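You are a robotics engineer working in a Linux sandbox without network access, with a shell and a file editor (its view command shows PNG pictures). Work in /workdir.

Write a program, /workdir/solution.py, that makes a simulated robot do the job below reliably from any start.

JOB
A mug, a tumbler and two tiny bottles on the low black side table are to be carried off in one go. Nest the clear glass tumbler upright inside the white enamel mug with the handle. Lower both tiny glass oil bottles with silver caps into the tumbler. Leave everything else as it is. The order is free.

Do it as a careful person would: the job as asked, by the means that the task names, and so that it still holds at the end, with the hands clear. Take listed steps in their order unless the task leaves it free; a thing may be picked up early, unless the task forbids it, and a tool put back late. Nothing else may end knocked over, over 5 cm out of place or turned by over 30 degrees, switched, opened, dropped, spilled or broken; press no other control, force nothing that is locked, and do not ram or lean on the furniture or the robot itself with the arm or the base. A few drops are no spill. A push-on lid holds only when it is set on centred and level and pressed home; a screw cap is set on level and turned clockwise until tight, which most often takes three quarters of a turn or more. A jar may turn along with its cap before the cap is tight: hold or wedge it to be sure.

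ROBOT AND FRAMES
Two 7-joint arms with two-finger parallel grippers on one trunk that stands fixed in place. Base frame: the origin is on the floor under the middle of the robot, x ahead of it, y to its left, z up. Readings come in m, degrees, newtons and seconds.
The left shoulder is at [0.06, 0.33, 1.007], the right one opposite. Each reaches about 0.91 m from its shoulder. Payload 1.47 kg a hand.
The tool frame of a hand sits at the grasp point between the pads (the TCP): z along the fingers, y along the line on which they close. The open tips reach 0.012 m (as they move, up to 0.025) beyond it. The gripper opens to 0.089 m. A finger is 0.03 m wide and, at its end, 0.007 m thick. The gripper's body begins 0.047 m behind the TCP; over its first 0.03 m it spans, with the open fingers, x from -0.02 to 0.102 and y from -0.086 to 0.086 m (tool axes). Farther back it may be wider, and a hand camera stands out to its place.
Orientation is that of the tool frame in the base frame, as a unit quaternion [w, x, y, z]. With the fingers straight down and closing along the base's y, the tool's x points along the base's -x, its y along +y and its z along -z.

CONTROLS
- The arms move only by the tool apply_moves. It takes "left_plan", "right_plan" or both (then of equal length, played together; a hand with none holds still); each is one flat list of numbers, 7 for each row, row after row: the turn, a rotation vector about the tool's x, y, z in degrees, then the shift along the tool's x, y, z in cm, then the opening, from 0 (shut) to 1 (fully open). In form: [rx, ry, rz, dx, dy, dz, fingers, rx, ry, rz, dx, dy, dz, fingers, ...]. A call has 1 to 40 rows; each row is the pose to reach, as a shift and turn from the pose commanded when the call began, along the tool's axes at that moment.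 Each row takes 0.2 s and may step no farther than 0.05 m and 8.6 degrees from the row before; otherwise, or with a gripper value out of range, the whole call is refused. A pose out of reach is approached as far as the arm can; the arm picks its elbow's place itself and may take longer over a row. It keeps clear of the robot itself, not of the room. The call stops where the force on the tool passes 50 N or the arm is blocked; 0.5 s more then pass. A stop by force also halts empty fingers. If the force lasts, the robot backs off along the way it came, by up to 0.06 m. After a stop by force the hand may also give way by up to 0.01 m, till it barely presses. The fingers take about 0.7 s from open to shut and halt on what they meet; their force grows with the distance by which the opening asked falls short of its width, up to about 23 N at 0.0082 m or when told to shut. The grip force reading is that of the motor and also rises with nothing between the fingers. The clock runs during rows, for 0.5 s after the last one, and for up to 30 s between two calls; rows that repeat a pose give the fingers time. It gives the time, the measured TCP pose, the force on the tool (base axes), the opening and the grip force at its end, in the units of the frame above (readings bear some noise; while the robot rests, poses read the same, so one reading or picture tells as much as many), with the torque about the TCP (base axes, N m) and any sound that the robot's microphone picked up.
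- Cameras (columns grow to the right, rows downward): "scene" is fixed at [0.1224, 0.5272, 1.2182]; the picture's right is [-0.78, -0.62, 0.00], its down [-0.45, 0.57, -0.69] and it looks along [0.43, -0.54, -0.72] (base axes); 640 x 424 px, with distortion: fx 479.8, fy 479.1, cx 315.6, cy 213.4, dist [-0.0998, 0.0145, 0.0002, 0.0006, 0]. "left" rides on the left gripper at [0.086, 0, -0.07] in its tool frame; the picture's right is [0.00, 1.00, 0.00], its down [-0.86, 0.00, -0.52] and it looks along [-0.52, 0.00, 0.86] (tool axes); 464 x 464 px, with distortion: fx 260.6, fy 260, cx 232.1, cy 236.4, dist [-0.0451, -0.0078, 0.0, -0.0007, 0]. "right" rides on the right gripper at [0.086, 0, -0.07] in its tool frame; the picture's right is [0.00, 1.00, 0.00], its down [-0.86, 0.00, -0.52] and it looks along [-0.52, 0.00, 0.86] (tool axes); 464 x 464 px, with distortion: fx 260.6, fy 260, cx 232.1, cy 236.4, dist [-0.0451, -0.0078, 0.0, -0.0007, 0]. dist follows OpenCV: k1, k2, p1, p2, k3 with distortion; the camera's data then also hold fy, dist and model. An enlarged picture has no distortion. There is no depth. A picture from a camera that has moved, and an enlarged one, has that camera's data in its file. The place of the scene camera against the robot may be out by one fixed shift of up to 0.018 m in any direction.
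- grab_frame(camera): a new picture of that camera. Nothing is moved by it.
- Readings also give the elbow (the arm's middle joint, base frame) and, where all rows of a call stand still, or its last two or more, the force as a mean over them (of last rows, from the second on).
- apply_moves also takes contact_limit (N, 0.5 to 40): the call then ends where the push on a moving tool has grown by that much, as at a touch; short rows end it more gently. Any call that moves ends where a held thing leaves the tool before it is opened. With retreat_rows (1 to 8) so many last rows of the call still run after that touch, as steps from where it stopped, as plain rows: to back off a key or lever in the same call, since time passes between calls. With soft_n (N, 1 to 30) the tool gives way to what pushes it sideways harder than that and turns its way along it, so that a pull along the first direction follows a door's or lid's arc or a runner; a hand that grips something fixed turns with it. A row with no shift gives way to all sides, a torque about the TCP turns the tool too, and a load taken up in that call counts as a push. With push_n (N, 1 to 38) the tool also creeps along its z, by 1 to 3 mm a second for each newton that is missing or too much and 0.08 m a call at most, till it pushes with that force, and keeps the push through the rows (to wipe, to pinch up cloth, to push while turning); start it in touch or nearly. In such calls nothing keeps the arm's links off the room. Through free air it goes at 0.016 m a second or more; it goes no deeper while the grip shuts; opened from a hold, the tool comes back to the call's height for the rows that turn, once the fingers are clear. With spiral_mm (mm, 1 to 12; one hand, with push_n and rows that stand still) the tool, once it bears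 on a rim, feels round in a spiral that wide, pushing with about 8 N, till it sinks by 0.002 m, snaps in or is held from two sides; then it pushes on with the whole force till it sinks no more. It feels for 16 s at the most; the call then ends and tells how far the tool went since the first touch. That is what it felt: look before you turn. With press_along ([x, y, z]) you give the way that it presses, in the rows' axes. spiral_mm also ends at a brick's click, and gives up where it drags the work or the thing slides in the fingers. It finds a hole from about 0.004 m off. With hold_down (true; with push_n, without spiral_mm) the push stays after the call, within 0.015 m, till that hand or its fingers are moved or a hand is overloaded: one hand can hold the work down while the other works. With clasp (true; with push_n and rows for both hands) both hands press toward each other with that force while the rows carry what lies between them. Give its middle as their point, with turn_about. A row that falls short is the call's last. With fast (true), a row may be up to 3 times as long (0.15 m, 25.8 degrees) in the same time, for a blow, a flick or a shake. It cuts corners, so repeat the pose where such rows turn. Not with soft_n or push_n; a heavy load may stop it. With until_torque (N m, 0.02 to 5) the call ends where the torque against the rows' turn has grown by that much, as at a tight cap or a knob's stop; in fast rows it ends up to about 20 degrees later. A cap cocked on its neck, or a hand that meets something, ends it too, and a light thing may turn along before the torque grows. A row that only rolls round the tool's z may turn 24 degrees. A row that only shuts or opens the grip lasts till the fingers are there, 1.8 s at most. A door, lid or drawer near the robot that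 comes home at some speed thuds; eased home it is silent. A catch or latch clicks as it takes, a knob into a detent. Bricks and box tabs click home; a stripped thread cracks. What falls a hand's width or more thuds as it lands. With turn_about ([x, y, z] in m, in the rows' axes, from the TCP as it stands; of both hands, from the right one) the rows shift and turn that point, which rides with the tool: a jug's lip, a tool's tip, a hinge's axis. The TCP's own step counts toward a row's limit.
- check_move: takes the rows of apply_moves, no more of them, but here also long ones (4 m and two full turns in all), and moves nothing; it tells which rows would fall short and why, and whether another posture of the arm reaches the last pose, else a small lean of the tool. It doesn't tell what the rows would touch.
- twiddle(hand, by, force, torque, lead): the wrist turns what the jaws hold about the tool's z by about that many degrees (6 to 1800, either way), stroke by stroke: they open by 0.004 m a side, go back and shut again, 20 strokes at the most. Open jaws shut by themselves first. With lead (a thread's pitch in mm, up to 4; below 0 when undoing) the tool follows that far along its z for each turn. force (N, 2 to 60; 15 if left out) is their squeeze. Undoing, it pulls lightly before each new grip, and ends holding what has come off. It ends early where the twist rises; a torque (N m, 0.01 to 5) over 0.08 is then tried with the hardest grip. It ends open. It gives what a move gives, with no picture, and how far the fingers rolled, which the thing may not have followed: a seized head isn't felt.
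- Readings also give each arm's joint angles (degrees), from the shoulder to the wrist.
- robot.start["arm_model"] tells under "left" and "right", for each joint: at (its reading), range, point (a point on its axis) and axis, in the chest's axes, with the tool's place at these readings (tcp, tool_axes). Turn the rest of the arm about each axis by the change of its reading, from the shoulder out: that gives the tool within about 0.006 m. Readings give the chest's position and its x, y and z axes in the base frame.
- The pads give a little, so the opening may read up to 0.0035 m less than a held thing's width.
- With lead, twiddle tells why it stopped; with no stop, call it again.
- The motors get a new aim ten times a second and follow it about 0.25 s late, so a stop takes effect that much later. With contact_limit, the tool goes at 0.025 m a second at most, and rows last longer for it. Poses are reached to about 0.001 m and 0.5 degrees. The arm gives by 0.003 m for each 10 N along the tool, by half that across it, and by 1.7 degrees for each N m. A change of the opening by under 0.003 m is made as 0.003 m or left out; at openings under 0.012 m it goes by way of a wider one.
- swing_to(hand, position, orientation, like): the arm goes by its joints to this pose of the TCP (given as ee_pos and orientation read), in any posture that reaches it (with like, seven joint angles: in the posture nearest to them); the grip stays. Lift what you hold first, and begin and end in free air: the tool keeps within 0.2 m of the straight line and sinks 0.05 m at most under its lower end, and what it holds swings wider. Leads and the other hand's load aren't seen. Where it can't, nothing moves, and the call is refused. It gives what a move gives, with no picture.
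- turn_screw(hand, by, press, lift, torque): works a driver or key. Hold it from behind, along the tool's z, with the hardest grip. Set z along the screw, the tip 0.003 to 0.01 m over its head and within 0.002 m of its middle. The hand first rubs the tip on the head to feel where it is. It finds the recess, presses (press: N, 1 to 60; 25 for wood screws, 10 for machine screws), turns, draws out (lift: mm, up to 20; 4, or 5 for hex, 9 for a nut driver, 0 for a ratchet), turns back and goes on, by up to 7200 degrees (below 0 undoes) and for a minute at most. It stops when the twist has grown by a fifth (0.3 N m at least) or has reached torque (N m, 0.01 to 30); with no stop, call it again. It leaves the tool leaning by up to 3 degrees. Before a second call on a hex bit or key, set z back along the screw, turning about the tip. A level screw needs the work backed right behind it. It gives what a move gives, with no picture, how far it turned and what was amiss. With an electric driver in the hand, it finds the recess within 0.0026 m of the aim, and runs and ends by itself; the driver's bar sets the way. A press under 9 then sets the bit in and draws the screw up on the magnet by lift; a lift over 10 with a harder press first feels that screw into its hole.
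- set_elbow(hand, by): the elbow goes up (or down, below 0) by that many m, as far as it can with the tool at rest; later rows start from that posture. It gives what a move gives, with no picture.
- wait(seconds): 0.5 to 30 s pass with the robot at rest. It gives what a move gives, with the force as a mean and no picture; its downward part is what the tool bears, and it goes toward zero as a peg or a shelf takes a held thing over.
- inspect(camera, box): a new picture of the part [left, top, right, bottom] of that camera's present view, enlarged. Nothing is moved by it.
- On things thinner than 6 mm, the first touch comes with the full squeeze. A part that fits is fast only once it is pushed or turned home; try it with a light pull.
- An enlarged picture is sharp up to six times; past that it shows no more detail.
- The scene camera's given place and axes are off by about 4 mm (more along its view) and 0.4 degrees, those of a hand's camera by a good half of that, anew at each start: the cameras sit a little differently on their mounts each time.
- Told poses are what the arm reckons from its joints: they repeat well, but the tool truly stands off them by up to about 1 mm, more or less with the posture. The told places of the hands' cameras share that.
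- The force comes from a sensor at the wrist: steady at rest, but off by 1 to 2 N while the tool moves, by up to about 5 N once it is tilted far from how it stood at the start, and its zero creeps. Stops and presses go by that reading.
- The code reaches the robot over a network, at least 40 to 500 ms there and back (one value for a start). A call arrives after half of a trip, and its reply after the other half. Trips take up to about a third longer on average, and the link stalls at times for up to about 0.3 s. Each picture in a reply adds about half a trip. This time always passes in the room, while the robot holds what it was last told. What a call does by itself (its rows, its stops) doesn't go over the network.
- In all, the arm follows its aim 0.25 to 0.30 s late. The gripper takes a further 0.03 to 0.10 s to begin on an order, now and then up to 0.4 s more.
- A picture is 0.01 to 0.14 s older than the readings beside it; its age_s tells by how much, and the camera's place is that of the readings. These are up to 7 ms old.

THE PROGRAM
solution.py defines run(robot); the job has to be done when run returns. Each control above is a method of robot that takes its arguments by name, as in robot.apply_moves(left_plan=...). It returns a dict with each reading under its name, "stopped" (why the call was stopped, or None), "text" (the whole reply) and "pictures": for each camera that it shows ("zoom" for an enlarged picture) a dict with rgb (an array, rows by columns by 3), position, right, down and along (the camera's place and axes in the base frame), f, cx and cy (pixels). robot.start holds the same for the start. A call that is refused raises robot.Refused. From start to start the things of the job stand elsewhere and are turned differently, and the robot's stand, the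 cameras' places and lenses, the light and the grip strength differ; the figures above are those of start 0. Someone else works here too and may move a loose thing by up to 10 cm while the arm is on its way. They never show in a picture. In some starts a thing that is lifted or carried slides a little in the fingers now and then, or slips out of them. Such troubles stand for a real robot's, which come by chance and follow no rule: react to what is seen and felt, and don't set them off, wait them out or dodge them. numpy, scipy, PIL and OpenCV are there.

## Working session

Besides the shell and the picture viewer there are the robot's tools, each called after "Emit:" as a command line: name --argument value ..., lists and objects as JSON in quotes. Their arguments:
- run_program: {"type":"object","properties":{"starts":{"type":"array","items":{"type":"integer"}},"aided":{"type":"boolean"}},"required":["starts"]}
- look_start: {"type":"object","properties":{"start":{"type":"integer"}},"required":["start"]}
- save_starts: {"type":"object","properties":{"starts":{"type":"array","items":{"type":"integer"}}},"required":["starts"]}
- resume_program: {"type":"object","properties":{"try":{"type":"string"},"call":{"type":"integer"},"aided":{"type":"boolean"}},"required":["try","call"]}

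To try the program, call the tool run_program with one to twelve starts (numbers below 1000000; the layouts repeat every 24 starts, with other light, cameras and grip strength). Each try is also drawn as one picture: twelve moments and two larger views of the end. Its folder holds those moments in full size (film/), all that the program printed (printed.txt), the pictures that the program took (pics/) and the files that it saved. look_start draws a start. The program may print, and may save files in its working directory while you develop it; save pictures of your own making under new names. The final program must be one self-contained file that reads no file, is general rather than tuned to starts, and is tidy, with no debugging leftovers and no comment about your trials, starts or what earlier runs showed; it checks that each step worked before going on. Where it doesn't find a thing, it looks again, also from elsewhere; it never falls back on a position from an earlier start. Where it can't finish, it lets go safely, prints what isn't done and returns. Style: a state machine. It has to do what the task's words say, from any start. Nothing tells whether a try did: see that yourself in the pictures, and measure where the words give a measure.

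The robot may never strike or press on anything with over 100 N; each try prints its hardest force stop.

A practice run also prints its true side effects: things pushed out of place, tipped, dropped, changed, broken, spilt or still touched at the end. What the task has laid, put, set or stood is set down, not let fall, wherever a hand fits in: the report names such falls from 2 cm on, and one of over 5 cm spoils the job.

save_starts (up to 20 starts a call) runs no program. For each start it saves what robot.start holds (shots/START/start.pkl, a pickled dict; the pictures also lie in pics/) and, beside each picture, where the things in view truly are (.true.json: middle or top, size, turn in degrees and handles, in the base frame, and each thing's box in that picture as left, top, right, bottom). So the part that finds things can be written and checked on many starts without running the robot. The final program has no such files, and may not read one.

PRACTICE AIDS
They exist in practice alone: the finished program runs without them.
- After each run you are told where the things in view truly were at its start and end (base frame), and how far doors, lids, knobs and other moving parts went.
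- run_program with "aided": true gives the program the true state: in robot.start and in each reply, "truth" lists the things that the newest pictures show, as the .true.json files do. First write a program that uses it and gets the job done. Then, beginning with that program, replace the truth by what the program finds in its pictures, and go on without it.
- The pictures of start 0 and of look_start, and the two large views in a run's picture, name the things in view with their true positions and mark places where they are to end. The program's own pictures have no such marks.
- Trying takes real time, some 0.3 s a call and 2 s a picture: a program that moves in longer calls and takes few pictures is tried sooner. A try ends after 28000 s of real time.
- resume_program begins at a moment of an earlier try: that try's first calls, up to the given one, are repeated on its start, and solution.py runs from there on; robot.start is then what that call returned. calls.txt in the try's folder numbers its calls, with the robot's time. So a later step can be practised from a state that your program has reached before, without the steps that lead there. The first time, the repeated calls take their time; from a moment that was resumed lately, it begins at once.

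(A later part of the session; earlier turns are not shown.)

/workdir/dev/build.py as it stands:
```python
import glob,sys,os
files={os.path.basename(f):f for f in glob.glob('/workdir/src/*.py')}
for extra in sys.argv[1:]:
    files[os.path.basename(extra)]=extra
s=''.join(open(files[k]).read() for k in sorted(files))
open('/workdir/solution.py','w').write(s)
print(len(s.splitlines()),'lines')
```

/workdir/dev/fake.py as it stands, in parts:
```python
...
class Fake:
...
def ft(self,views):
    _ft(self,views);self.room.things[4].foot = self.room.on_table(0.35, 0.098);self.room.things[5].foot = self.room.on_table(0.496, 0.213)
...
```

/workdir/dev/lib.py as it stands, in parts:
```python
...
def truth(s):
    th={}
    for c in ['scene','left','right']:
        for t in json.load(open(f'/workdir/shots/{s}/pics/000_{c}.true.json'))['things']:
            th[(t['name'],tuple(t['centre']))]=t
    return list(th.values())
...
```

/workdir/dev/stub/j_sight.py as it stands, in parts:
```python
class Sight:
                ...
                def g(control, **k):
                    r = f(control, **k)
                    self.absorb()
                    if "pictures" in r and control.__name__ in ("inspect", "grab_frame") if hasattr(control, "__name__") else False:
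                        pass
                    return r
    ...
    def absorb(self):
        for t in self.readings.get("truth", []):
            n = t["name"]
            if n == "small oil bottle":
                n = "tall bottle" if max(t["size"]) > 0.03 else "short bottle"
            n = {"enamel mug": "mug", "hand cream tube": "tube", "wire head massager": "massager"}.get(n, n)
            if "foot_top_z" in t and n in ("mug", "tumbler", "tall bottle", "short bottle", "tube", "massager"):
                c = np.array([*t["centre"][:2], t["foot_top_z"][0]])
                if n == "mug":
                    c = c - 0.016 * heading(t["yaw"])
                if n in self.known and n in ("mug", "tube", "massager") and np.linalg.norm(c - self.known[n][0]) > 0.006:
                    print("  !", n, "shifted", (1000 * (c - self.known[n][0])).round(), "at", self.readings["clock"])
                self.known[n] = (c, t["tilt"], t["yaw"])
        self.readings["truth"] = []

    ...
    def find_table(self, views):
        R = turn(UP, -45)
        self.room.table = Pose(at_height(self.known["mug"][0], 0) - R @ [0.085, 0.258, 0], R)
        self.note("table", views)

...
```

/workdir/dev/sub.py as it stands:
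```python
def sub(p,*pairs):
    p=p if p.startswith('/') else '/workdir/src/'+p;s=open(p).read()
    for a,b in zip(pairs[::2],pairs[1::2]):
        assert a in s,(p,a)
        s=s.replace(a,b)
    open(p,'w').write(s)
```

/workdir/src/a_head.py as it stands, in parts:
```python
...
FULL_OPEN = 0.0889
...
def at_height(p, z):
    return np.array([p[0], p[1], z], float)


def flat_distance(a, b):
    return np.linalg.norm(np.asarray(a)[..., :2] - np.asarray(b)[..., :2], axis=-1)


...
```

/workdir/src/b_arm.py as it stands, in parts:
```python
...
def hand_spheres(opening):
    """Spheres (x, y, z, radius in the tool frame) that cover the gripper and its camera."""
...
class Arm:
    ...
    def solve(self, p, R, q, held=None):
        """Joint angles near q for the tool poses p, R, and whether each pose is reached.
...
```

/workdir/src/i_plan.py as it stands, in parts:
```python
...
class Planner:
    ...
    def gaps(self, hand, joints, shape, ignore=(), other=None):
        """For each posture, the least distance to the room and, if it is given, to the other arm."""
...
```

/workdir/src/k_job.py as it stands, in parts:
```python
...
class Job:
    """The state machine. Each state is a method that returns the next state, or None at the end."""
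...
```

```bash
cd /workdir/dev; python3 - <<'E'
from sub import sub
sub('/workdir/dev/stub/j_sight.py','''                self.known[n] = (c, t["tilt"], t["yaw"])''','''                if n == "tube":
                    c[2], t["tilt"] = 0.45, t["tilt"] - 90
                self.known[n] = (c, t["tilt"], t["yaw"])''',
'''                if n in self.known and n in ("mug", "tube", "massager") and np.linalg.norm(c - self.known[n][0]) > 0.006:''','''                if n in self.known and n in ("mug", "tube", "massager") and flat_distance(c, self.known[n][0]) > 0.006:''')
E
python3 build.py stub/j_sight.py; python3 - <<'E'
from fake import *
for n in range(24):
    f=Fake(n);j=Job(f);j.sight.find_table([]);ft(j.sight,[])
    o=[]
    for h in j.hands:
        q=h.joints;P=h.pose;g=[]
        for z in np.linspace(P.p[2],0.96,5):
            q,ok=h.arm.solve(at_height(P.p,z)[None],P.R[None],q[None]);q=q[0]
            g.append(j.planner.gaps(h,q[None],hand_spheres(FULL_OPEN))[0] if ok[0] else -9)
        o.append(np.round([g[0],min(g)],3))
    print(n,*o,end=' | ')
E
```

```text
1322 lines
0 [0.047 0.047] [0.047 0.047] | 1 [0.047 0.047] [0.034 0.034] | 2 [0.047 0.047] [0.047 0.047] |   LYING tube
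```

Emit:
run_program --starts '[9,0,3,5]' --aided true

```text
start 9: the program ran to its end; ended at 46 s after 26 calls; force stops 0; side effects: none; picture: runs/013_start9/film.png
truly, at the start (base frame, m): tumbler middle [0.622, -0.015, 0.496], turned 139.0 degrees; enamel mug middle [0.491, 0.4, 0.49], turned 135.0 degrees; small oil bottle middle [0.718, -0.01, 0.461], turned -135.0 degrees; small oil bottle middle [0.7, 0.028, 0.47], turned -135.0 degrees; mixer channel three fader middle [0.755, -0.204, 0.773], slid to -0.0 (shut 0.0, open 0.06); mixer channel one fader middle [0.747, -0.134, 0.786], slid to 0.045 (shut 0.0, open 0.06); mixer channel four fader middle [0.775, -0.223, 0.773], slid to -0.0 (shut 0.0, open 0.06); mixer channel two fader middle [0.766, -0.154, 0.786], slid to 0.045 (shut 0.0, open 0.06); mixer channel five fader middle [0.794, -0.242, 0.773], slid to -0.0 (shut 0.0, open 0.06); mixer channel one mute key middle [0.775, -0.106, 0.793], slid to -0.0 (shut 0.0, open 0.002); mixer channel six fader middle [0.814, -0.262, 0.773], slid to -0.0 (shut 0.0, open 0.06); mixer channel two mute key middle [0.795, -0.125, 0.793], slid to -0.0 (shut 0.0, open 0.002); mixer channel one pan knob middle [0.794, -0.087, 0.81], turned to -0.0 degrees (shut -135.0, open 135.0); mixer channel seven fader middle [0.833, -0.281, 0.773], slid to -0.0 (shut 0.0, open 0.06); mixer channel two pan knob middle [0.813, -0.106, 0.81], turned to -0.0 degrees (shut -135.0, open 135.0); mixer channel one bass knob middle [0.817, -0.064, 0.82], turned to -0.0 degrees (shut -135.0, open 135.0)
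truly, at the end (base frame, m): tumbler middle [0.622, -0.015, 0.496], turned 139.0 degrees; enamel mug middle [0.491, 0.4, 0.49], turned 135.0 degrees; small oil bottle middle [0.718, -0.01, 0.461], turned -135.0 degrees; small oil bottle middle [0.7, 0.028, 0.47], turned -135.0 degrees; phone handset middle [0.729, 0.284, 0.586], turned -47.0 degrees; desk phone messages key middle [0.798, 0.249, 0.584], slid to -0.0 (shut 0.0, open 0.002); bag of cashews middle [0.67, 0.42, 0.503]; handset cord middle [0.617, 0.302, 0.462]; desk phone one key middle [0.777, 0.23, 0.553], slid to -0.0 (shut 0.0, open 0.002); hand cream tube middle [0.578, 0.088, 0.553], turned -75.0 degrees; desk phone four key middle [0.767, 0.221, 0.537], slid to -0.0 (shut 0.0, open 0.002); desk phone speaker key middle [0.818, 0.228, 0.584], slid to -0.0 (shut 0.0, open 0.002); drive case lid middle [0.675, 0.42, 0.485], turned to -0.0 degrees (shut 0.0, open 110.0); desk phone seven key middle [0.757, 0.211, 0.522], slid to -0.0 (shut 0.0, open 0.002); desk phone two key middle [0.794, 0.213, 0.553], slid to -0.0 (shut 0.0, open 0.002); desk phone middle [0.792, 0.244, 0.556], turned -47.0 degrees
truly, parts that move: mixer channel three fader slides from 0 (shut) to 60 (open) mm: -0 at the start, -0 to -0 on the way, -0 at the end; mixer channel one fader slides from 0 (shut) to 60 (open) mm: 45 at the start, 45 to 45 on the way, 45 at the end; mixer channel four fader slides from 0 (shut) to 60 (open) mm: -0 at the start, -0 to -0 on the way, -0 at the end; mixer channel two fader slides from 0 (shut) to 60 (open) mm: 45 at the start, 45 to 45 on the way, 45 at the end; mixer channel five fader slides from 0 (shut) to 60 (open) mm: -0 at the start, -0 to -0 on the way, -0 at the end; mixer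 channel one mute key slides from 0 (shut) to 2 (open) mm: -0 at the start, -0 to -0 on the way, -0 at the end; mixer channel six fader slides from 0 (shut) to 60 (open) mm: -0 at the start, -0 to -0 on the way, -0 at the end; mixer channel two mute key slides from 0 (shut) to 2 (open) mm: -0 at the start, -0 to -0 on the way, -0 at the end
  LYING tube

start 0: the program ran to its end; ended at 46 s after 21 calls; force stops 0; side effects: none; picture: runs/013_start0/film.png
truly, at the start (base frame, m): tumbler middle [0.535, 0.117, 0.496], turned 36.0 degrees; enamel mug middle [0.456, 0.293, 0.49], turned 135.0 degrees; small oil bottle middle [0.682, -0.117, 0.461], turned -135.0 degrees; small oil bottle middle [0.665, -0.078, 0.47], turned -135.0 degrees; mixer channel one fader middle [0.711, -0.241, 0.786], slid to 0.045 (shut 0.0, open 0.06); mixer channel one pan knob middle [0.759, -0.193, 0.81], turned to -0.0 degrees (shut -135.0, open 135.0); mixer channel two fader middle [0.731, -0.26, 0.786], slid to 0.045 (shut 0.0, open 0.06); mixer channel one bass knob middle [0.782, -0.17, 0.82], turned to -0.0 degrees (shut -135.0, open 135.0); mixer channel two pan knob middle [0.778, -0.213, 0.81], turned to -0.0 degrees (shut -135.0, open 135.0); mixer channel one mid knob middle [0.805, -0.147, 0.83], turned to -0.0 degrees (shut -135.0, open 135.0); mixer channel two bass knob middle [0.801, -0.189, 0.82], turned to -0.0 degrees (shut -135.0, open 135.0); mixer channel three pan knob middle [0.798, -0.232, 0.81], turned to -0.0 degrees (shut -135.0, open 135.0); wire head massager middle [0.726, -0.04, 0.585], turned -135.0 degrees; mixer channel two mid knob middle [0.825, -0.166, 0.83], turned to -0.0 degrees (shut -135.0, open 135.0); mixer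 channel one treble knob middle [0.829, -0.123, 0.841], turned to -0.0 degrees (shut -135.0, open 135.0); mixer channel three bass knob middle [0.821, -0.209, 0.82], turned to -0.0 degrees (shut -135.0, open 135.0)
truly, at the end (base frame, m): tumbler middle [0.535, 0.117, 0.496], turned 36.0 degrees; enamel mug middle [0.456, 0.293, 0.49], turned 135.0 degrees; small oil bottle middle [0.682, -0.117, 0.461], turned -135.0 degrees; small oil bottle middle [0.665, -0.078, 0.47], turned -135.0 degrees; phone handset middle [0.693, 0.178, 0.586], turned -47.0 degrees; desk phone messages key middle [0.763, 0.143, 0.584], slid to -0.0 (shut 0.0, open 0.002); bag of cashews middle [0.634, 0.314, 0.503]; desk phone one key middle [0.742, 0.124, 0.553], slid to -0.0 (shut 0.0, open 0.002); handset cord middle [0.582, 0.196, 0.462]; desk phone four key middle [0.732, 0.115, 0.537], slid to -0.0 (shut 0.0, open 0.002); hand cream tube middle [0.543, -0.019, 0.553], turned -75.0 degrees; desk phone speaker key middle [0.783, 0.121, 0.584], slid to -0.0 (shut 0.0, open 0.002); drive case lid middle [0.64, 0.314, 0.485], turned to -0.0 degrees (shut 0.0, open 110.0); desk phone two key middle [0.758, 0.107, 0.553], slid to -0.0 (shut 0.0, open 0.002); desk phone seven key middle [0.722, 0.105, 0.522], slid to -0.0 (shut 0.0, open 0.002); desk phone middle [0.757, 0.138, 0.556], turned -47.0 degrees
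truly, parts that move: mixer channel one fader slides from 0 (shut) to 60 (open) mm: 45 at the start, 45 to 45 on the way, 45 at the end; mixer channel one pan knob turns from -135 (shut) to 135 (open) degrees: -0 at the start, -0 to -0 on the way, -0 at the end; mixer channel two fader slides from 0 (shut) to 60 (open) mm: 45 at the start, 45 to 45 on the way, 45 at the end; mixer channel one bass knob turns from -135 (shut) to 135 (open) degrees: -0 at the start, -0 to -0 on the way, -0 at the end; mixer channel two pan knob turns from -135 (shut) to 135 (open) degrees: -0 at the start, -0 to -0 on the way, -0 at the end; mixer channel one mid knob turns from -135 (shut) to 135 (open) degrees: -0 at the start, -0 to -0 on the way, -0 at the end; mixer channel two bass knob turns from -135 (shut) to 135 (open) degrees: -0 at the start, -0 to -0 on the way, -0 at the end; mixer channel three pan knob turns from -135 (shut) to 135 (open) degrees: -0 at the start, -0 to -0 on the way, -0 at the end
  LYING tube

start 3: the program ran to its end; ended at 42 s after 26 calls; force stops 0; side effects: none; picture: runs/013_start3/film.png
truly, at the start (base frame, m): tumbler middle [0.42, 0.013, 0.496], turned -56.0 degrees; enamel mug middle [0.527, 0.223, 0.49], turned 135.0 degrees; small oil bottle middle [0.753, -0.187, 0.461], turned -135.0 degrees; small oil bottle middle [0.735, -0.148, 0.47], turned -135.0 degrees; floor lamp middle [0.346, 0.403, 0.904], turned -45.0 degrees; hand cream tube middle [0.613, -0.089, 0.553], turned -75.0 degrees; phone handset middle [0.764, 0.108, 0.586], turned -47.0 degrees; bag of cashews middle [0.705, 0.243, 0.503]; drive case lid middle [0.71, 0.244, 0.485], turned to -0.0 degrees (shut 0.0, open 110.0); hand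 cream cap middle [0.613, -0.089, 0.462], turned -75.0 degrees; wire head massager middle [0.797, -0.111, 0.585], turned -135.0 degrees; drive case middle [0.711, 0.244, 0.464], turned -42.0 degrees; oil bottle cap middle [0.735, -0.148, 0.495], turned -135.0 degrees; desk phone messages key middle [0.833, 0.073, 0.584], slid to -0.0 (shut 0.0, open 0.002); handset cord middle [0.653, 0.125, 0.462]; phone line middle [0.674, 0.377, 0.446]
truly, at the end (base frame, m): tumbler middle [0.42, 0.013, 0.496], turned -56.0 degrees; enamel mug middle [0.527, 0.223, 0.49], turned 135.0 degrees; small oil bottle middle [0.735, -0.148, 0.47], turned -135.0 degrees; phone handset middle [0.764, 0.108, 0.586], turned -47.0 degrees; desk phone messages key middle [0.833, 0.073, 0.584], slid to -0.0 (shut 0.0, open 0.002); bag of cashews middle [0.705, 0.243, 0.503]; desk phone one key middle [0.813, 0.054, 0.553], slid to -0.0 (shut 0.0, open 0.002); handset cord middle [0.653, 0.125, 0.462]; desk phone four key middle [0.803, 0.044, 0.537], slid to -0.0 (shut 0.0, open 0.002); desk phone speaker key middle [0.854, 0.051, 0.584], slid to -0.0 (shut 0.0, open 0.002); hand cream tube middle [0.613, -0.089, 0.553], turned -75.0 degrees; desk phone two key middle [0.829, 0.036, 0.553], slid to -0.0 (shut 0.0, open 0.002); drive case lid middle [0.71, 0.244, 0.485], turned to -0.0 degrees (shut 0.0, open 110.0); desk phone seven key middle [0.792, 0.034, 0.522], slid to -0.0 (shut 0.0, open 0.002); desk phone middle [0.827, 0.067, 0.556], turned -47.0 degrees; desk phone five key middle [0.819, 0.026, 0.537], slid to -0.0 (shut 0.0, open 0.002)
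truly, parts that move: drive case lid turns from 0 (shut) to 110 (open) degrees: -0 at the start, -0 to -0 on the way, -0 at the end; desk phone messages key slides from 0 (shut) to 2 (open) mm: -0 at the start, -0 to -0 on the way, -0 at the end; mixer channel one fader slides from 0 (shut) to 60 (open) mm: 45 at the start, 45 to 45 on the way, 45 at the end; mixer channel one mute key slides from 0 (shut) to 2 (open) mm: -0 at the start, -0 to -0 on the way, -0 at the end; mixer channel two fader slides from 0 (shut) to 60 (open) mm: 45 at the start, 45 to 45 on the way, 45 at the end; mixer channel one pan knob turns from -135 (shut) to 135 (open) degrees: -0 at the start, -0 to -0 on the way, -0 at the end; mixer channel three fader slides from 0 (shut) to 60 (open) mm: -0 at the start, -0 to -0 on the way, -0 at the end; mixer channel two mute key slides from 0 (shut) to 2 (open) mm: -0 at the start, -0 to -0 on the way, -0 at the end
  LYING tube

start 5: the program ran to its end; ended at 40 s after 21 calls; force stops 0; side effects: none; picture: runs/013_start5/film.png
truly, at the start (base frame, m): tumbler middle [0.486, 0.156, 0.496], turned -80.0 degrees; enamel mug middle [0.421, 0.329, 0.49], turned 135.0 degrees; small oil bottle middle [0.647, -0.081, 0.461], turned -135.0 degrees; small oil bottle middle [0.629, -0.042, 0.47], turned -135.0 degrees; mixer channel one fader middle [0.676, -0.205, 0.786], slid to 0.045 (shut 0.0, open 0.06); mixer channel one pan knob middle [0.723, -0.158, 0.81], turned to -0.0 degrees (shut -135.0, open 135.0); mixer channel one bass knob middle [0.747, -0.134, 0.82], turned to -0.0 degrees (shut -135.0, open 135.0); mixer channel two pan knob middle [0.743, -0.177, 0.81], turned to -0.0 degrees (shut -135.0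, open 135.0); mixer channel two bass knob middle [0.766, -0.154, 0.82], turned to -0.0 degrees (shut -135.0, open 135.0); mixer channel three fader middle [0.684, -0.274, 0.773], slid to -0.0 (shut 0.0, open 0.06); mixer channel one mid knob middle [0.77, -0.111, 0.83], turned to -0.0 degrees (shut -135.0, open 135.0); mixer channel three pan knob middle [0.762, -0.197, 0.81], turned to -0.0 degrees (shut -135.0, open 135.0); mixer channel two mid knob middle [0.789, -0.131, 0.83], turned to -0.0 degrees (shut -135.0, open 135.0); mixer channel three bass knob middle [0.785, -0.173, 0.82], turned to -0.0 degrees (shut -135.0, open 135.0); mixer channel four fader middle [0.704, -0.294, 0.773], slid to -0.0 (shut 0.0, open 0.06); mixer channel one treble knob middle [0.793, -0.088, 0.841], turned to -0.0 degrees (shut -135.0, open 135.0)
truly, at the end (base frame, m): tumbler middle [0.486, 0.156, 0.496], turned -80.0 degrees; enamel mug middle [0.421, 0.329, 0.49], turned 135.0 degrees; small oil bottle middle [0.647, -0.081, 0.461], turned -135.0 degrees; small oil bottle middle [0.629, -0.042, 0.47], turned -135.0 degrees; phone handset middle [0.658, 0.213, 0.586], turned -47.0 degrees; desk phone messages key middle [0.727, 0.179, 0.584], slid to -0.0 (shut 0.0, open 0.002); bag of cashews middle [0.599, 0.349, 0.503]; desk phone one key middle [0.707, 0.159, 0.553], slid to -0.0 (shut 0.0, open 0.002); handset cord middle [0.547, 0.231, 0.462]; hand cream tube middle [0.507, 0.017, 0.553], turned -75.0 degrees; desk phone four key middle [0.697, 0.15, 0.537], slid to -0.0 (shut 0.0, open 0.002); desk phone speaker key middle [0.748, 0.157, 0.584], slid to -0.0 (shut 0.0, open 0.002); drive case lid middle [0.604, 0.35, 0.485], turned to -0.0 degrees (shut 0.0,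 open 110.0); desk phone two key middle [0.723, 0.142, 0.553], slid to -0.0 (shut 0.0, open 0.002); desk phone seven key middle [0.686, 0.14, 0.522], slid to -0.0 (shut 0.0, open 0.002); desk phone middle [0.721, 0.173, 0.556], turned -47.0 degrees
truly, parts that move: mixer channel one fader slides from 0 (shut) to 60 (open) mm: 45 at the start, 45 to 45 on the way, 45 at the end; mixer channel one pan knob turns from -135 (shut) to 135 (open) degrees: -0 at the start, -0 to -0 on the way, -0 at the end; mixer channel one bass knob turns from -135 (shut) to 135 (open) degrees: -0 at the start, -0 to -0 on the way, -0 at the end; mixer channel two pan knob turns from -135 (shut) to 135 (open) degrees: -0 at the start, -0 to -0 on the way, -0 at the end; mixer channel two bass knob turns from -135 (shut) to 135 (open) degrees: -0 at the start, -0 to -0 on the way, -0 at the end; mixer channel three fader slides from 0 (shut) to 60 (open) mm: -0 at the start, -0 to -0 on the way, -0 at the end; mixer channel one mid knob turns from -135 (shut) to 135 (open) degrees: -0 at the start, -0 to -0 on the way, -0 at the end; mixer channel three pan knob turns from -135 (shut) to 135 (open) degrees: -0 at the start, -0 to -0 on the way, -0 at the end
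  LYING tube
```

```bash
cd /workdir/dev; python3 - <<'E'
from sub import sub
sub('/workdir/dev/stub/j_sight.py','''c[2], t["tilt"] = 0.45, t["tilt"] - 90''','''c[2], t = 0.45, dict(t, tilt=0)''')
E
python3 build.py stub/j_sight.py; python3 - <<'E'
from fake import *
print([t for t in truth(3) if 'tube' in t['name'] or 'hand cream' in t['name']])
for n in range(24):
    f=Fake(n);j=Job(f);j.sight.find_table([]);ft(j.sight,[])
    o=[]
    for h in j.hands:
        q=h.joints;P=h.pose;g=[]
        for z in np.linspace(P.p[2],0.96,5):
            q,ok=h.arm.solve(at_height(P.p,z)[None],P.R[None],q[None]);q=q[0]
            g.append(j.planner.gaps(h,q[None],hand_spheres(FULL_OPEN))[0] if ok[0] else -9)
        o.append(np.round([g[0],min(g)],3))
    print(n,*o,end=' | ')
E
python3 fake.py 3 | cut -c1-100
```

```text
1322 lines
[{'name': 'hand cream tube', 'centre': [0.613, -0.089, 0.553], 'size': [0.07, 0.048, 0.155], 'yaw': -75.0, 'tilt': 180, 'foot_top_z': [0.476, 0.631], 'box': [304, 242, 379, 327]}, {'name': 'hand cream cap', 'centre': [0.613, -0.089, 0.462], 'size': [0.046, 0.046, 0.025], 'yaw': -75.0, 'tilt': 180, 'foot_top_z': [0.45, 0.475], 'box': [300, 235, 329, 257]}]
0 [0.047 0.047] [0.047 0.047] | 1 [0.047 0.047] [0.034 0.034] | 2 [0.047 0.047] [0.047 0.047] | 3 [0.047 0.047] [0.047 0.047] | 4 [0.047 0.047] [0.014 0.014] | 5 [0.047 0.047] [0.031 0.031] | 6 [0.047 0.047] [0.043 0.043] | 7 [0.047 0.047] [0.047 0.047] | 8 [0.047 0.047] [0.047 0.047] | 9 [0.047 0.047] [0.033 0.033] | 10 [0.047 0.047] [0.047 0.047] | 11 [0.047 0.047] [-0.028 -0.028] | 12 [0.047 0.047] [0.047 0.047] | 13 [0.047 0.047] [0.047 0.047] | 14 [0.047 0.047] [0.047 0.047] | 15 [0.047 0.047] [0.047 0.047] | 16 [0.047 0.047] [0.047 0.047] | 17 [0.047 0.047] [0.047 0.047] | 18 [0.047 0.047] [0.047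 0.047] | 19 [0.047 0.047] [0.047 0.047] | 20 [0.047 0.047] [0.032 0.032] | 21 [ 0.041 -9.   ] [0.047 0.047] | 22 [0.047 0.047] [0.047 0.047] | 23 [0.047 0.047] [0.047 0.047] | === start 3
grasp tumbler left 0.012 -35 0 [ 71.  44. -26. 120.  44.  26. -70.]
seat heights [0.0038] -0.0062
grasp tall bottle right 0.0056 80 45 [-25.  74.  26. 109. -25. -30. -34.]
the tall bottle is let go without a touch
set down [-0.     -0.     -0.0058]
grasp tall bottle left 0.012 60 0 [ 54.  53. -26. 105.  42.  31.  15.]
bottle over floor [-0.      0.     -0.0037]
grasp short bottle right 0.0129 50 45 [ 11.  72.   0. 108.   6. -44.  -0.]
the short bottle is let go without a touch
set down [-0.     -0.     -0.0058]
grasp short bottle left 0.012 45 0 [ 60.  59. -26.  97.  42.  34.   9.]
bottle over floor [-0.     0.     0.012]
The tumbler is nested in the mug and both bottles are in the tumbler.
mGmGsssssGsGssGssssGsGssGsmmmmmmmmmmmmmmmmmmmmmmmmmmmmmmmmmmmmmmmmmsssssmmmmmmmmmmmmmmmmmmmmmmmmmmss
```

Emit:
run_program --starts '[9,0,3,21]' --aided true

```text
start 9: the program ran to its end; ended at 388 s after 241 calls; force stops 0; side effects: none; picture: runs/014_start9/film.png
truly, at the start (base frame, m): tumbler middle [0.622, -0.015, 0.496], turned 139.0 degrees; enamel mug middle [0.491, 0.4, 0.49], turned 135.0 degrees; small oil bottle middle [0.718, -0.01, 0.461], turned -135.0 degrees; small oil bottle middle [0.7, 0.028, 0.47], turned -135.0 degrees; mixer channel three fader middle [0.755, -0.204, 0.773], slid to -0.0 (shut 0.0, open 0.06); mixer channel one fader middle [0.747, -0.134, 0.786], slid to 0.045 (shut 0.0, open 0.06); mixer channel four fader middle [0.775, -0.223, 0.773], slid to -0.0 (shut 0.0, open 0.06); mixer channel two fader middle [0.766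, -0.154, 0.786], slid to 0.045 (shut 0.0, open 0.06); mixer channel five fader middle [0.794, -0.242, 0.773], slid to -0.0 (shut 0.0, open 0.06); mixer channel one mute key middle [0.775, -0.106, 0.793], slid to -0.0 (shut 0.0, open 0.002); mixer channel six fader middle [0.814, -0.262, 0.773], slid to -0.0 (shut 0.0, open 0.06); mixer channel two mute key middle [0.795, -0.125, 0.793], slid to -0.0 (shut 0.0, open 0.002); mixer channel one pan knob middle [0.794, -0.087, 0.81], turned to -0.0 degrees (shut -135.0, open 135.0); mixer channel seven fader middle [0.833, -0.281, 0.773], slid to -0.0 (shut 0.0, open 0.06); mixer channel two pan knob middle [0.813, -0.106, 0.81], turned to -0.0 degrees (shut -135.0, open 135.0); mixer channel one bass knob middle [0.817, -0.064, 0.82], turned to -0.0 degrees (shut -135.0, open 135.0)
truly, at the end (base frame, m): tumbler middle [0.504, 0.39, 0.518], turned 136.0 degrees; enamel mug middle [0.494, 0.401, 0.49], turned 136.0 degrees; small oil bottle middle [0.515, 0.405, 0.495], turned -107.0 degrees; small oil bottle middle [0.496, 0.375, 0.504], turned -90.0 degrees; floor lamp middle [0.311, 0.58, 0.904], turned -45.0 degrees; oil bottle cap middle [0.496, 0.375, 0.529], turned -90.0 degrees
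truly, parts that move: mixer channel three fader slides from 0 (shut) to 60 (open) mm: -0 at the start, -0 to -0 on the way, -0 at the end; mixer channel one fader slides from 0 (shut) to 60 (open) mm: 45 at the start, 45 to 45 on the way, 45 at the end; mixer channel four fader slides from 0 (shut) to 60 (open) mm: -0 at the start, -0 to -0 on the way, -0 at the end; mixer channel two fader slides from 0 (shut) to 60 (open) mm: 45 at the start, 45 to 45 on the way, 45 at the end; mixer channel five fader slides from 0 (shut) to 60 (open) mm: -0 at the start, -0 to -0 on the way, -0 at the end; mixer channel one mute key slides from 0 (shut) to 2 (open) mm: -0 at the start, -0 to -0 on the way, -0 at the end; mixer channel six fader slides from 0 (shut) to 60 (open) mm: -0 at the start, -0 to -0 on the way, -0 at the end; mixer channel two mute key slides from 0 (shut) to 2 (open) mm: -0 at the start, -0 to -0 on the way, -0 at the end
grasp tumbler left 0.0083 105 0 [35. 53.  0. 92. -0. 35. 95.]
  confirm tumbler [-3. 30.  0.] tilt 0 at 54.0
approach: the tumbler is not where it was
  survey tumbler [-3. 30.  0.] tilt 0 [0.432 0.076 0.45 ]
grasp tumbler left 0.0082 -55 12 [ 37.  55.   0.  89. -16.  43. -51.]
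  SLID tumbler [-1.2 -0.8  1.5] tilt 0
seat heights [0.0181 0.0033] 0.0002
grasp tall bottle right 0.0025 80 45 [  3.  75.  26. 106.   2. -39. -36.]
set down [ 0.0001  0.0001 -0.0001]
grasp tall bottle left 0.012 60 0 [ 10.  39.   0. 129.  -0.  12.  25.]
bottle over floor [-0.0002  0.0005  0.0006]
  inside tall bottle [ 0.7 -0.7  0.4] tilt 0
grasp short bottle right 0.0052 50 35 [ 57.  75. -26.  82. 124.  -2. -74.]
set down [ 0.      0.0002 -0.0001]
grasp short bottle left 0.012 105 0 [32. 69.  0. 69. -0. 42. 92.]
bottle over floor [0.0003 0.     0.0112]
  inside tall bottle [1. 0. 0.] tilt 0
  inside short bottle [  3.2   0.2 -10.2] tilt 0
The tumbler is nested in the mug and both bottles are in the tumbler.

start 0: the program ran to its end; ended at 408 s after 239 calls; force stops 0; side effects: none; picture: runs/014_start0/film.png
truly, at the start (base frame, m): tumbler middle [0.535, 0.117, 0.496], turned 36.0 degrees; enamel mug middle [0.456, 0.293, 0.49], turned 135.0 degrees; small oil bottle middle [0.682, -0.117, 0.461], turned -135.0 degrees; small oil bottle middle [0.665, -0.078, 0.47], turned -135.0 degrees; mixer channel one fader middle [0.711, -0.241, 0.786], slid to 0.045 (shut 0.0, open 0.06); mixer channel one pan knob middle [0.759, -0.193, 0.81], turned to -0.0 degrees (shut -135.0, open 135.0); mixer channel two fader middle [0.731, -0.26, 0.786], slid to 0.045 (shut 0.0, open 0.06); mixer channel one bass knob middle [0.782, -0.17, 0.82], turned to -0.0 degrees (shut -135.0, open 135.0); mixer channel two pan knob middle [0.778, -0.213, 0.81], turned to -0.0 degrees (shut -135.0, open 135.0); mixer channel one mid knob middle [0.805, -0.147, 0.83], turned to -0.0 degrees (shut -135.0, open 135.0); mixer channel two bass knob middle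 [0.801, -0.189, 0.82], turned to -0.0 degrees (shut -135.0, open 135.0); mixer channel three pan knob middle [0.798, -0.232, 0.81], turned to -0.0 degrees (shut -135.0, open 135.0); wire head massager middle [0.726, -0.04, 0.585], turned -135.0 degrees; mixer channel two mid knob middle [0.825, -0.166, 0.83], turned to -0.0 degrees (shut -135.0, open 135.0); mixer channel one treble knob middle [0.829, -0.123, 0.841], turned to -0.0 degrees (shut -135.0, open 135.0); mixer channel three bass knob middle [0.821, -0.209, 0.82], turned to -0.0 degrees (shut -135.0, open 135.0)
truly, at the end (base frame, m): tumbler middle [0.467, 0.28, 0.518], turned 58.0 degrees; enamel mug middle [0.457, 0.291, 0.49], turned 135.0 degrees; small oil bottle middle [0.479, 0.295, 0.495], turned -70.0 degrees; small oil bottle middle [0.456, 0.269, 0.504], turned -91.0 degrees; floor lamp middle [0.276, 0.474, 0.904], turned -45.0 degrees; oil bottle cap middle [0.456, 0.27, 0.53], turned -91.0 degrees
truly, parts that move: mixer channel one fader slides from 0 (shut) to 60 (open) mm: 45 at the start, 45 to 45 on the way, 45 at the end; mixer channel one pan knob turns from -135 (shut) to 135 (open) degrees: -0 at the start, -0 to -0 on the way, -0 at the end; mixer channel two fader slides from 0 (shut) to 60 (open) mm: 45 at the start, 45 to 45 on the way, 45 at the end; mixer channel one bass knob turns from -135 (shut) to 135 (open) degrees: -0 at the start, -0 to -0 on the way, -0 at the end; mixer channel two pan knob turns from -135 (shut) to 135 (open) degrees: -0 at the start, -0 to -0 on the way, -0 at the end; mixer channel one mid knob turns from -135 (shut) to 135 (open) degrees: -0 at the start, -0 to -0 on the way, -0 at the end; mixer channel two bass knob turns from -135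 (shut) to 135 (open) degrees: -0 at the start, -0 to -0 on the way, -0 at the end; mixer channel three pan knob turns from -135 (shut) to 135 (open) degrees: -0 at the start, -0 to -0 on the way, -0 at the end
grasp tumbler left 0.012 125 0 [ 24.  43.   0. 114.  -0.  23. 104.]
grip: the tumbler slipped out of the fingers
grasp tumbler left 0.012 -85 0 [  24.   43.    0.  114.   -0.   23. -106.]
seat heights [0.021 0.005] 0.003
  confirm tumbler [ 0.5 -1.9 -4. ] tilt 2 at 198.5
grasp tall bottle right 0.0051 80 45 [  8.  68.   0. 118. -24. -51.  -4.]
set down [ 0.0003 -0.0005 -0.0002]
grasp tall bottle left 0.012 60 0 [ 24.  39.   0. 129.  -0.  11.  39.]
bottle over floor [0.0008 0.0006 0.0035]
  inside tall bottle [ 0.3  0.5 -0.5] tilt 2
grasp short bottle right 0.0134 50 45 [ 24.  70.   0. 117.  17. -52.   3.]
set down [0.     0.0001 0.0005]
grasp short bottle left 0.012 75 0 [ 26.  42.   0. 130.  -0.   8.  56.]
bottle over floor [0.0001 0.0002 0.0122]
  inside tall bottle [0. 0. 0.] tilt 2
  inside short bottle [  0.1   2.6 -10.2] tilt 2
The tumbler is nested in the mug and both bottles are in the tumbler.

start 3: the program ran to its end; ended at 379 s after 276 calls; force stops 0; side effects: none; picture: runs/014_start3/film.png
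truly, at the start (base frame, m): tumbler middle [0.42, 0.013, 0.496], turned -56.0 degrees; enamel mug middle [0.527, 0.223, 0.49], turned 135.0 degrees; small oil bottle middle [0.753, -0.187, 0.461], turned -135.0 degrees; small oil bottle middle [0.735, -0.148, 0.47], turned -135.0 degrees; floor lamp middle [0.346, 0.403, 0.904], turned -45.0 degrees; hand cream tube middle [0.613, -0.089, 0.553], turned -75.0 degrees; phone handset middle [0.764, 0.108, 0.586], turned -47.0 degrees; bag of cashews middle [0.705, 0.243, 0.503]; drive case lid middle [0.71, 0.244, 0.485], turned to -0.0 degrees (shut 0.0, open 110.0); hand cream cap middle [0.613, -0.089, 0.462], turned -75.0 degrees; wire head massager middle [0.797, -0.111, 0.585], turned -135.0 degrees; drive case middle [0.711, 0.244, 0.464], turned -42.0 degrees; oil bottle cap middle [0.735, -0.148, 0.495], turned -135.0 degrees; desk phone messages key middle [0.833, 0.073, 0.584], slid to -0.0 (shut 0.0, open 0.002); handset cord middle [0.653, 0.125, 0.462]; phone line middle [0.674, 0.377, 0.446]
truly, at the end (base frame, m): tumbler middle [0.538, 0.212, 0.518], turned -46.0 degrees; enamel mug middle [0.528, 0.222, 0.49], turned 134.0 degrees; small oil bottle middle [0.55, 0.224, 0.495], turned -70.0 degrees; small oil bottle middle [0.525, 0.2, 0.504], turned -100.0 degrees; floor lamp middle [0.346, 0.403, 0.904], turned -45.0 degrees
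truly, parts that move: drive case lid turns from 0 (shut) to 110 (open) degrees: -0 at the start, -0 to -0 on the way, -0 at the end; desk phone messages key slides from 0 (shut) to 2 (open) mm: -0 at the start, -0 to -0 on the way, -0 at the end; mixer channel one fader slides from 0 (shut) to 60 (open) mm: 45 at the start, 45 to 45 on the way, 45 at the end; mixer channel one mute key slides from 0 (shut) to 2 (open) mm: -0 at the start, -0 to -0 on the way, -0 at the end; mixer channel two fader slides from 0 (shut) to 60 (open) mm: 45 at the start, 45 to 45 on the way, 45 at the end; mixer channel one pan knob turns from -135 (shut) to 135 (open) degrees: -0 at the start, -0 to -0 on the way, -0 at the end; mixer channel three fader slides from 0 (shut) to 60 (open) mm: -0 at the start, -0 to -0 on the way, -0 at the end; mixer channel two mute key slides from 0 (shut) to 2 (open) mm: -0 at the start, -0 to -0 on the way, -0 at the end
grasp tumbler left 0.012 95 0 [ 71.  44. -26. 120.  44.  26.  60.]
grip: the tumbler slipped out of the fingers
grasp tumbler left 0.012 95 0 [ 71.  43. -26. 121.  44.  25.  60.]
seat heights [0.0156 0.012  0.0042] 0.0007
grasp tall bottle right 0.0056 80 45 [-25.  74.  26. 109. -25. -30. -34.]
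set down [ 0.0003  0.0003 -0.    ]
grasp tall bottle left 0.012 60 0 [ 54.  53. -26. 105.  42.  31.  15.]
bottle over floor [-0.0002  0.0005  0.002 ]
  inside tall bottle [ 0.2 -0.4 -1. ] tilt 0
grasp short bottle right 0.0128 50 45 [ 11.  72.   0. 108.   6. -44.  -0.]
set down [ 0.0001 -0.0002  0.0013]
grasp short bottle left 0.012 45 0 [ 60.  59. -26.  97.  42.  34.   9.]
bottle over floor [0.     0.0001 0.0112]
  inside tall bottle [0. 1. 0.] tilt 0
  inside short bottle [  0.6   1.  -10.2] tilt 0
The tumbler is nested in the mug and both bottles are in the tumbler.

start 21: the program ran to its end; ended at 317 s after 208 calls; force stops 0; side effects: none; picture: runs/014_start21/film.png
truly, at the start (base frame, m): tumbler middle [0.418, 0.032, 0.496], turned 175.0 degrees; enamel mug middle [0.456, 0.294, 0.49], turned 135.0 degrees; small oil bottle middle [0.682, -0.117, 0.461], turned -135.0 degrees; small oil bottle middle [0.665, -0.078, 0.47], turned -135.0 degrees; mixer channel one fader middle [0.711, -0.24, 0.786], slid to 0.045 (shut 0.0, open 0.06); mixer channel one mute key middle [0.74, -0.212, 0.793], slid to -0.0 (shut 0.0, open 0.002); mixer channel two fader middle [0.731, -0.26, 0.786], slid to 0.045 (shut 0.0, open 0.06); mixer channel one pan knob middle [0.759, -0.193, 0.81], turned to -0.0 degrees (shut -135.0, open 135.0); mixer channel two mute key middle [0.76, -0.231, 0.793], slid to -0.0 (shut 0.0, open 0.002); mixer channel three fader middle [0.72, -0.31, 0.773], slid to -0.0 (shut 0.0, open 0.06); mixer channel one bass knob middle [0.782, -0.17, 0.82], turned to -0.0 degrees (shut -135.0, open 135.0); mixer channel two pan knob middle [0.778, -0.212, 0.81], turned to -0.0 degrees (shut -135.0, open 135.0); mixer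 channel three mute key middle [0.779, -0.25, 0.793], slid to -0.0 (shut 0.0, open 0.002); mixer channel four fader middle [0.739, -0.329, 0.773], slid to -0.0 (shut 0.0, open 0.06); mixer channel two bass knob middle [0.801, -0.189, 0.82], turned to -0.0 degrees (shut -135.0, open 135.0); mixer channel one mid knob middle [0.805, -0.146, 0.83], turned to -0.0 degrees (shut -135.0, open 135.0)
truly, at the end (base frame, m): tumbler middle [0.468, 0.283, 0.518], turned -175.0 degrees; enamel mug middle [0.457, 0.294, 0.49], turned 134.0 degrees; small oil bottle middle [0.479, 0.295, 0.495], turned -71.0 degrees; small oil bottle middle [0.455, 0.27, 0.504], turned -91.0 degrees; floor lamp middle [0.276, 0.474, 0.904], turned -45.0 degrees; oil bottle cap middle [0.455, 0.27, 0.529], turned -91.0 degrees
truly, parts that move: mixer channel one fader slides from 0 (shut) to 60 (open) mm: 45 at the start, 45 to 45 on the way, 45 at the end; mixer channel one mute key slides from 0 (shut) to 2 (open) mm: -0 at the start, -0 to -0 on the way, -0 at the end; mixer channel two fader slides from 0 (shut) to 60 (open) mm: 45 at the start, 45 to 45 on the way, 45 at the end; mixer channel one pan knob turns from -135 (shut) to 135 (open) degrees: -0 at the start, -0 to -0 on the way, -0 at the end; mixer channel two mute key slides from 0 (shut) to 2 (open) mm: -0 at the start, -0 to -0 on the way, -0 at the end; mixer channel three fader slides from 0 (shut) to 60 (open) mm: -0 at the start, -0 to -0 on the way, -0 at the end; mixer channel one bass knob turns from -135 (shut) to 135 (open) degrees: -0 at the start, -0 to -0 on the way, -0 at the end; mixer channel two pan knob turns from -135 (shut) to 135 (open) degrees: -0 at the start, -0 to -0 on the way, -0 at the end
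grasp tumbler left 0.012 85 0 [ 40.  37.   0. 126.  -0.  16.  80.]
seat heights [0.0192 0.0047] 0.001
grasp tall bottle right 0.0051 80 45 [  8.  68.   0. 118. -24. -51.  -4.]
  SLID tall bottle [-2.6 -0.1  1.7] tilt 1
set down [ 0.0004  0.0001 -0.0002]
grasp tall bottle left 0.012 60 0 [ 24.  39.   0. 130.  -0.  11.  39.]
bottle over floor [-0.     -0.0001  0.0014]
  inside tall bottle [ 0.2 -0.8  0.6] tilt 0
grasp short bottle right 0.014 50 45 [ 24.  70.   0. 117.  17. -52.   3.]
set down [0.0003 0.0004 0.0001]
grasp short bottle left 0.012 75 0 [ 26.  41.   0. 130.  -0.   8.  56.]
bottle over floor [-0.0003 -0.      0.0105]
  inside tall bottle [0. 0. 0.] tilt 0
  inside short bottle [ 0.7  0.4 -8.4] tilt 0
The tumbler is nested in the mug and both bottles are in the tumbler.
```

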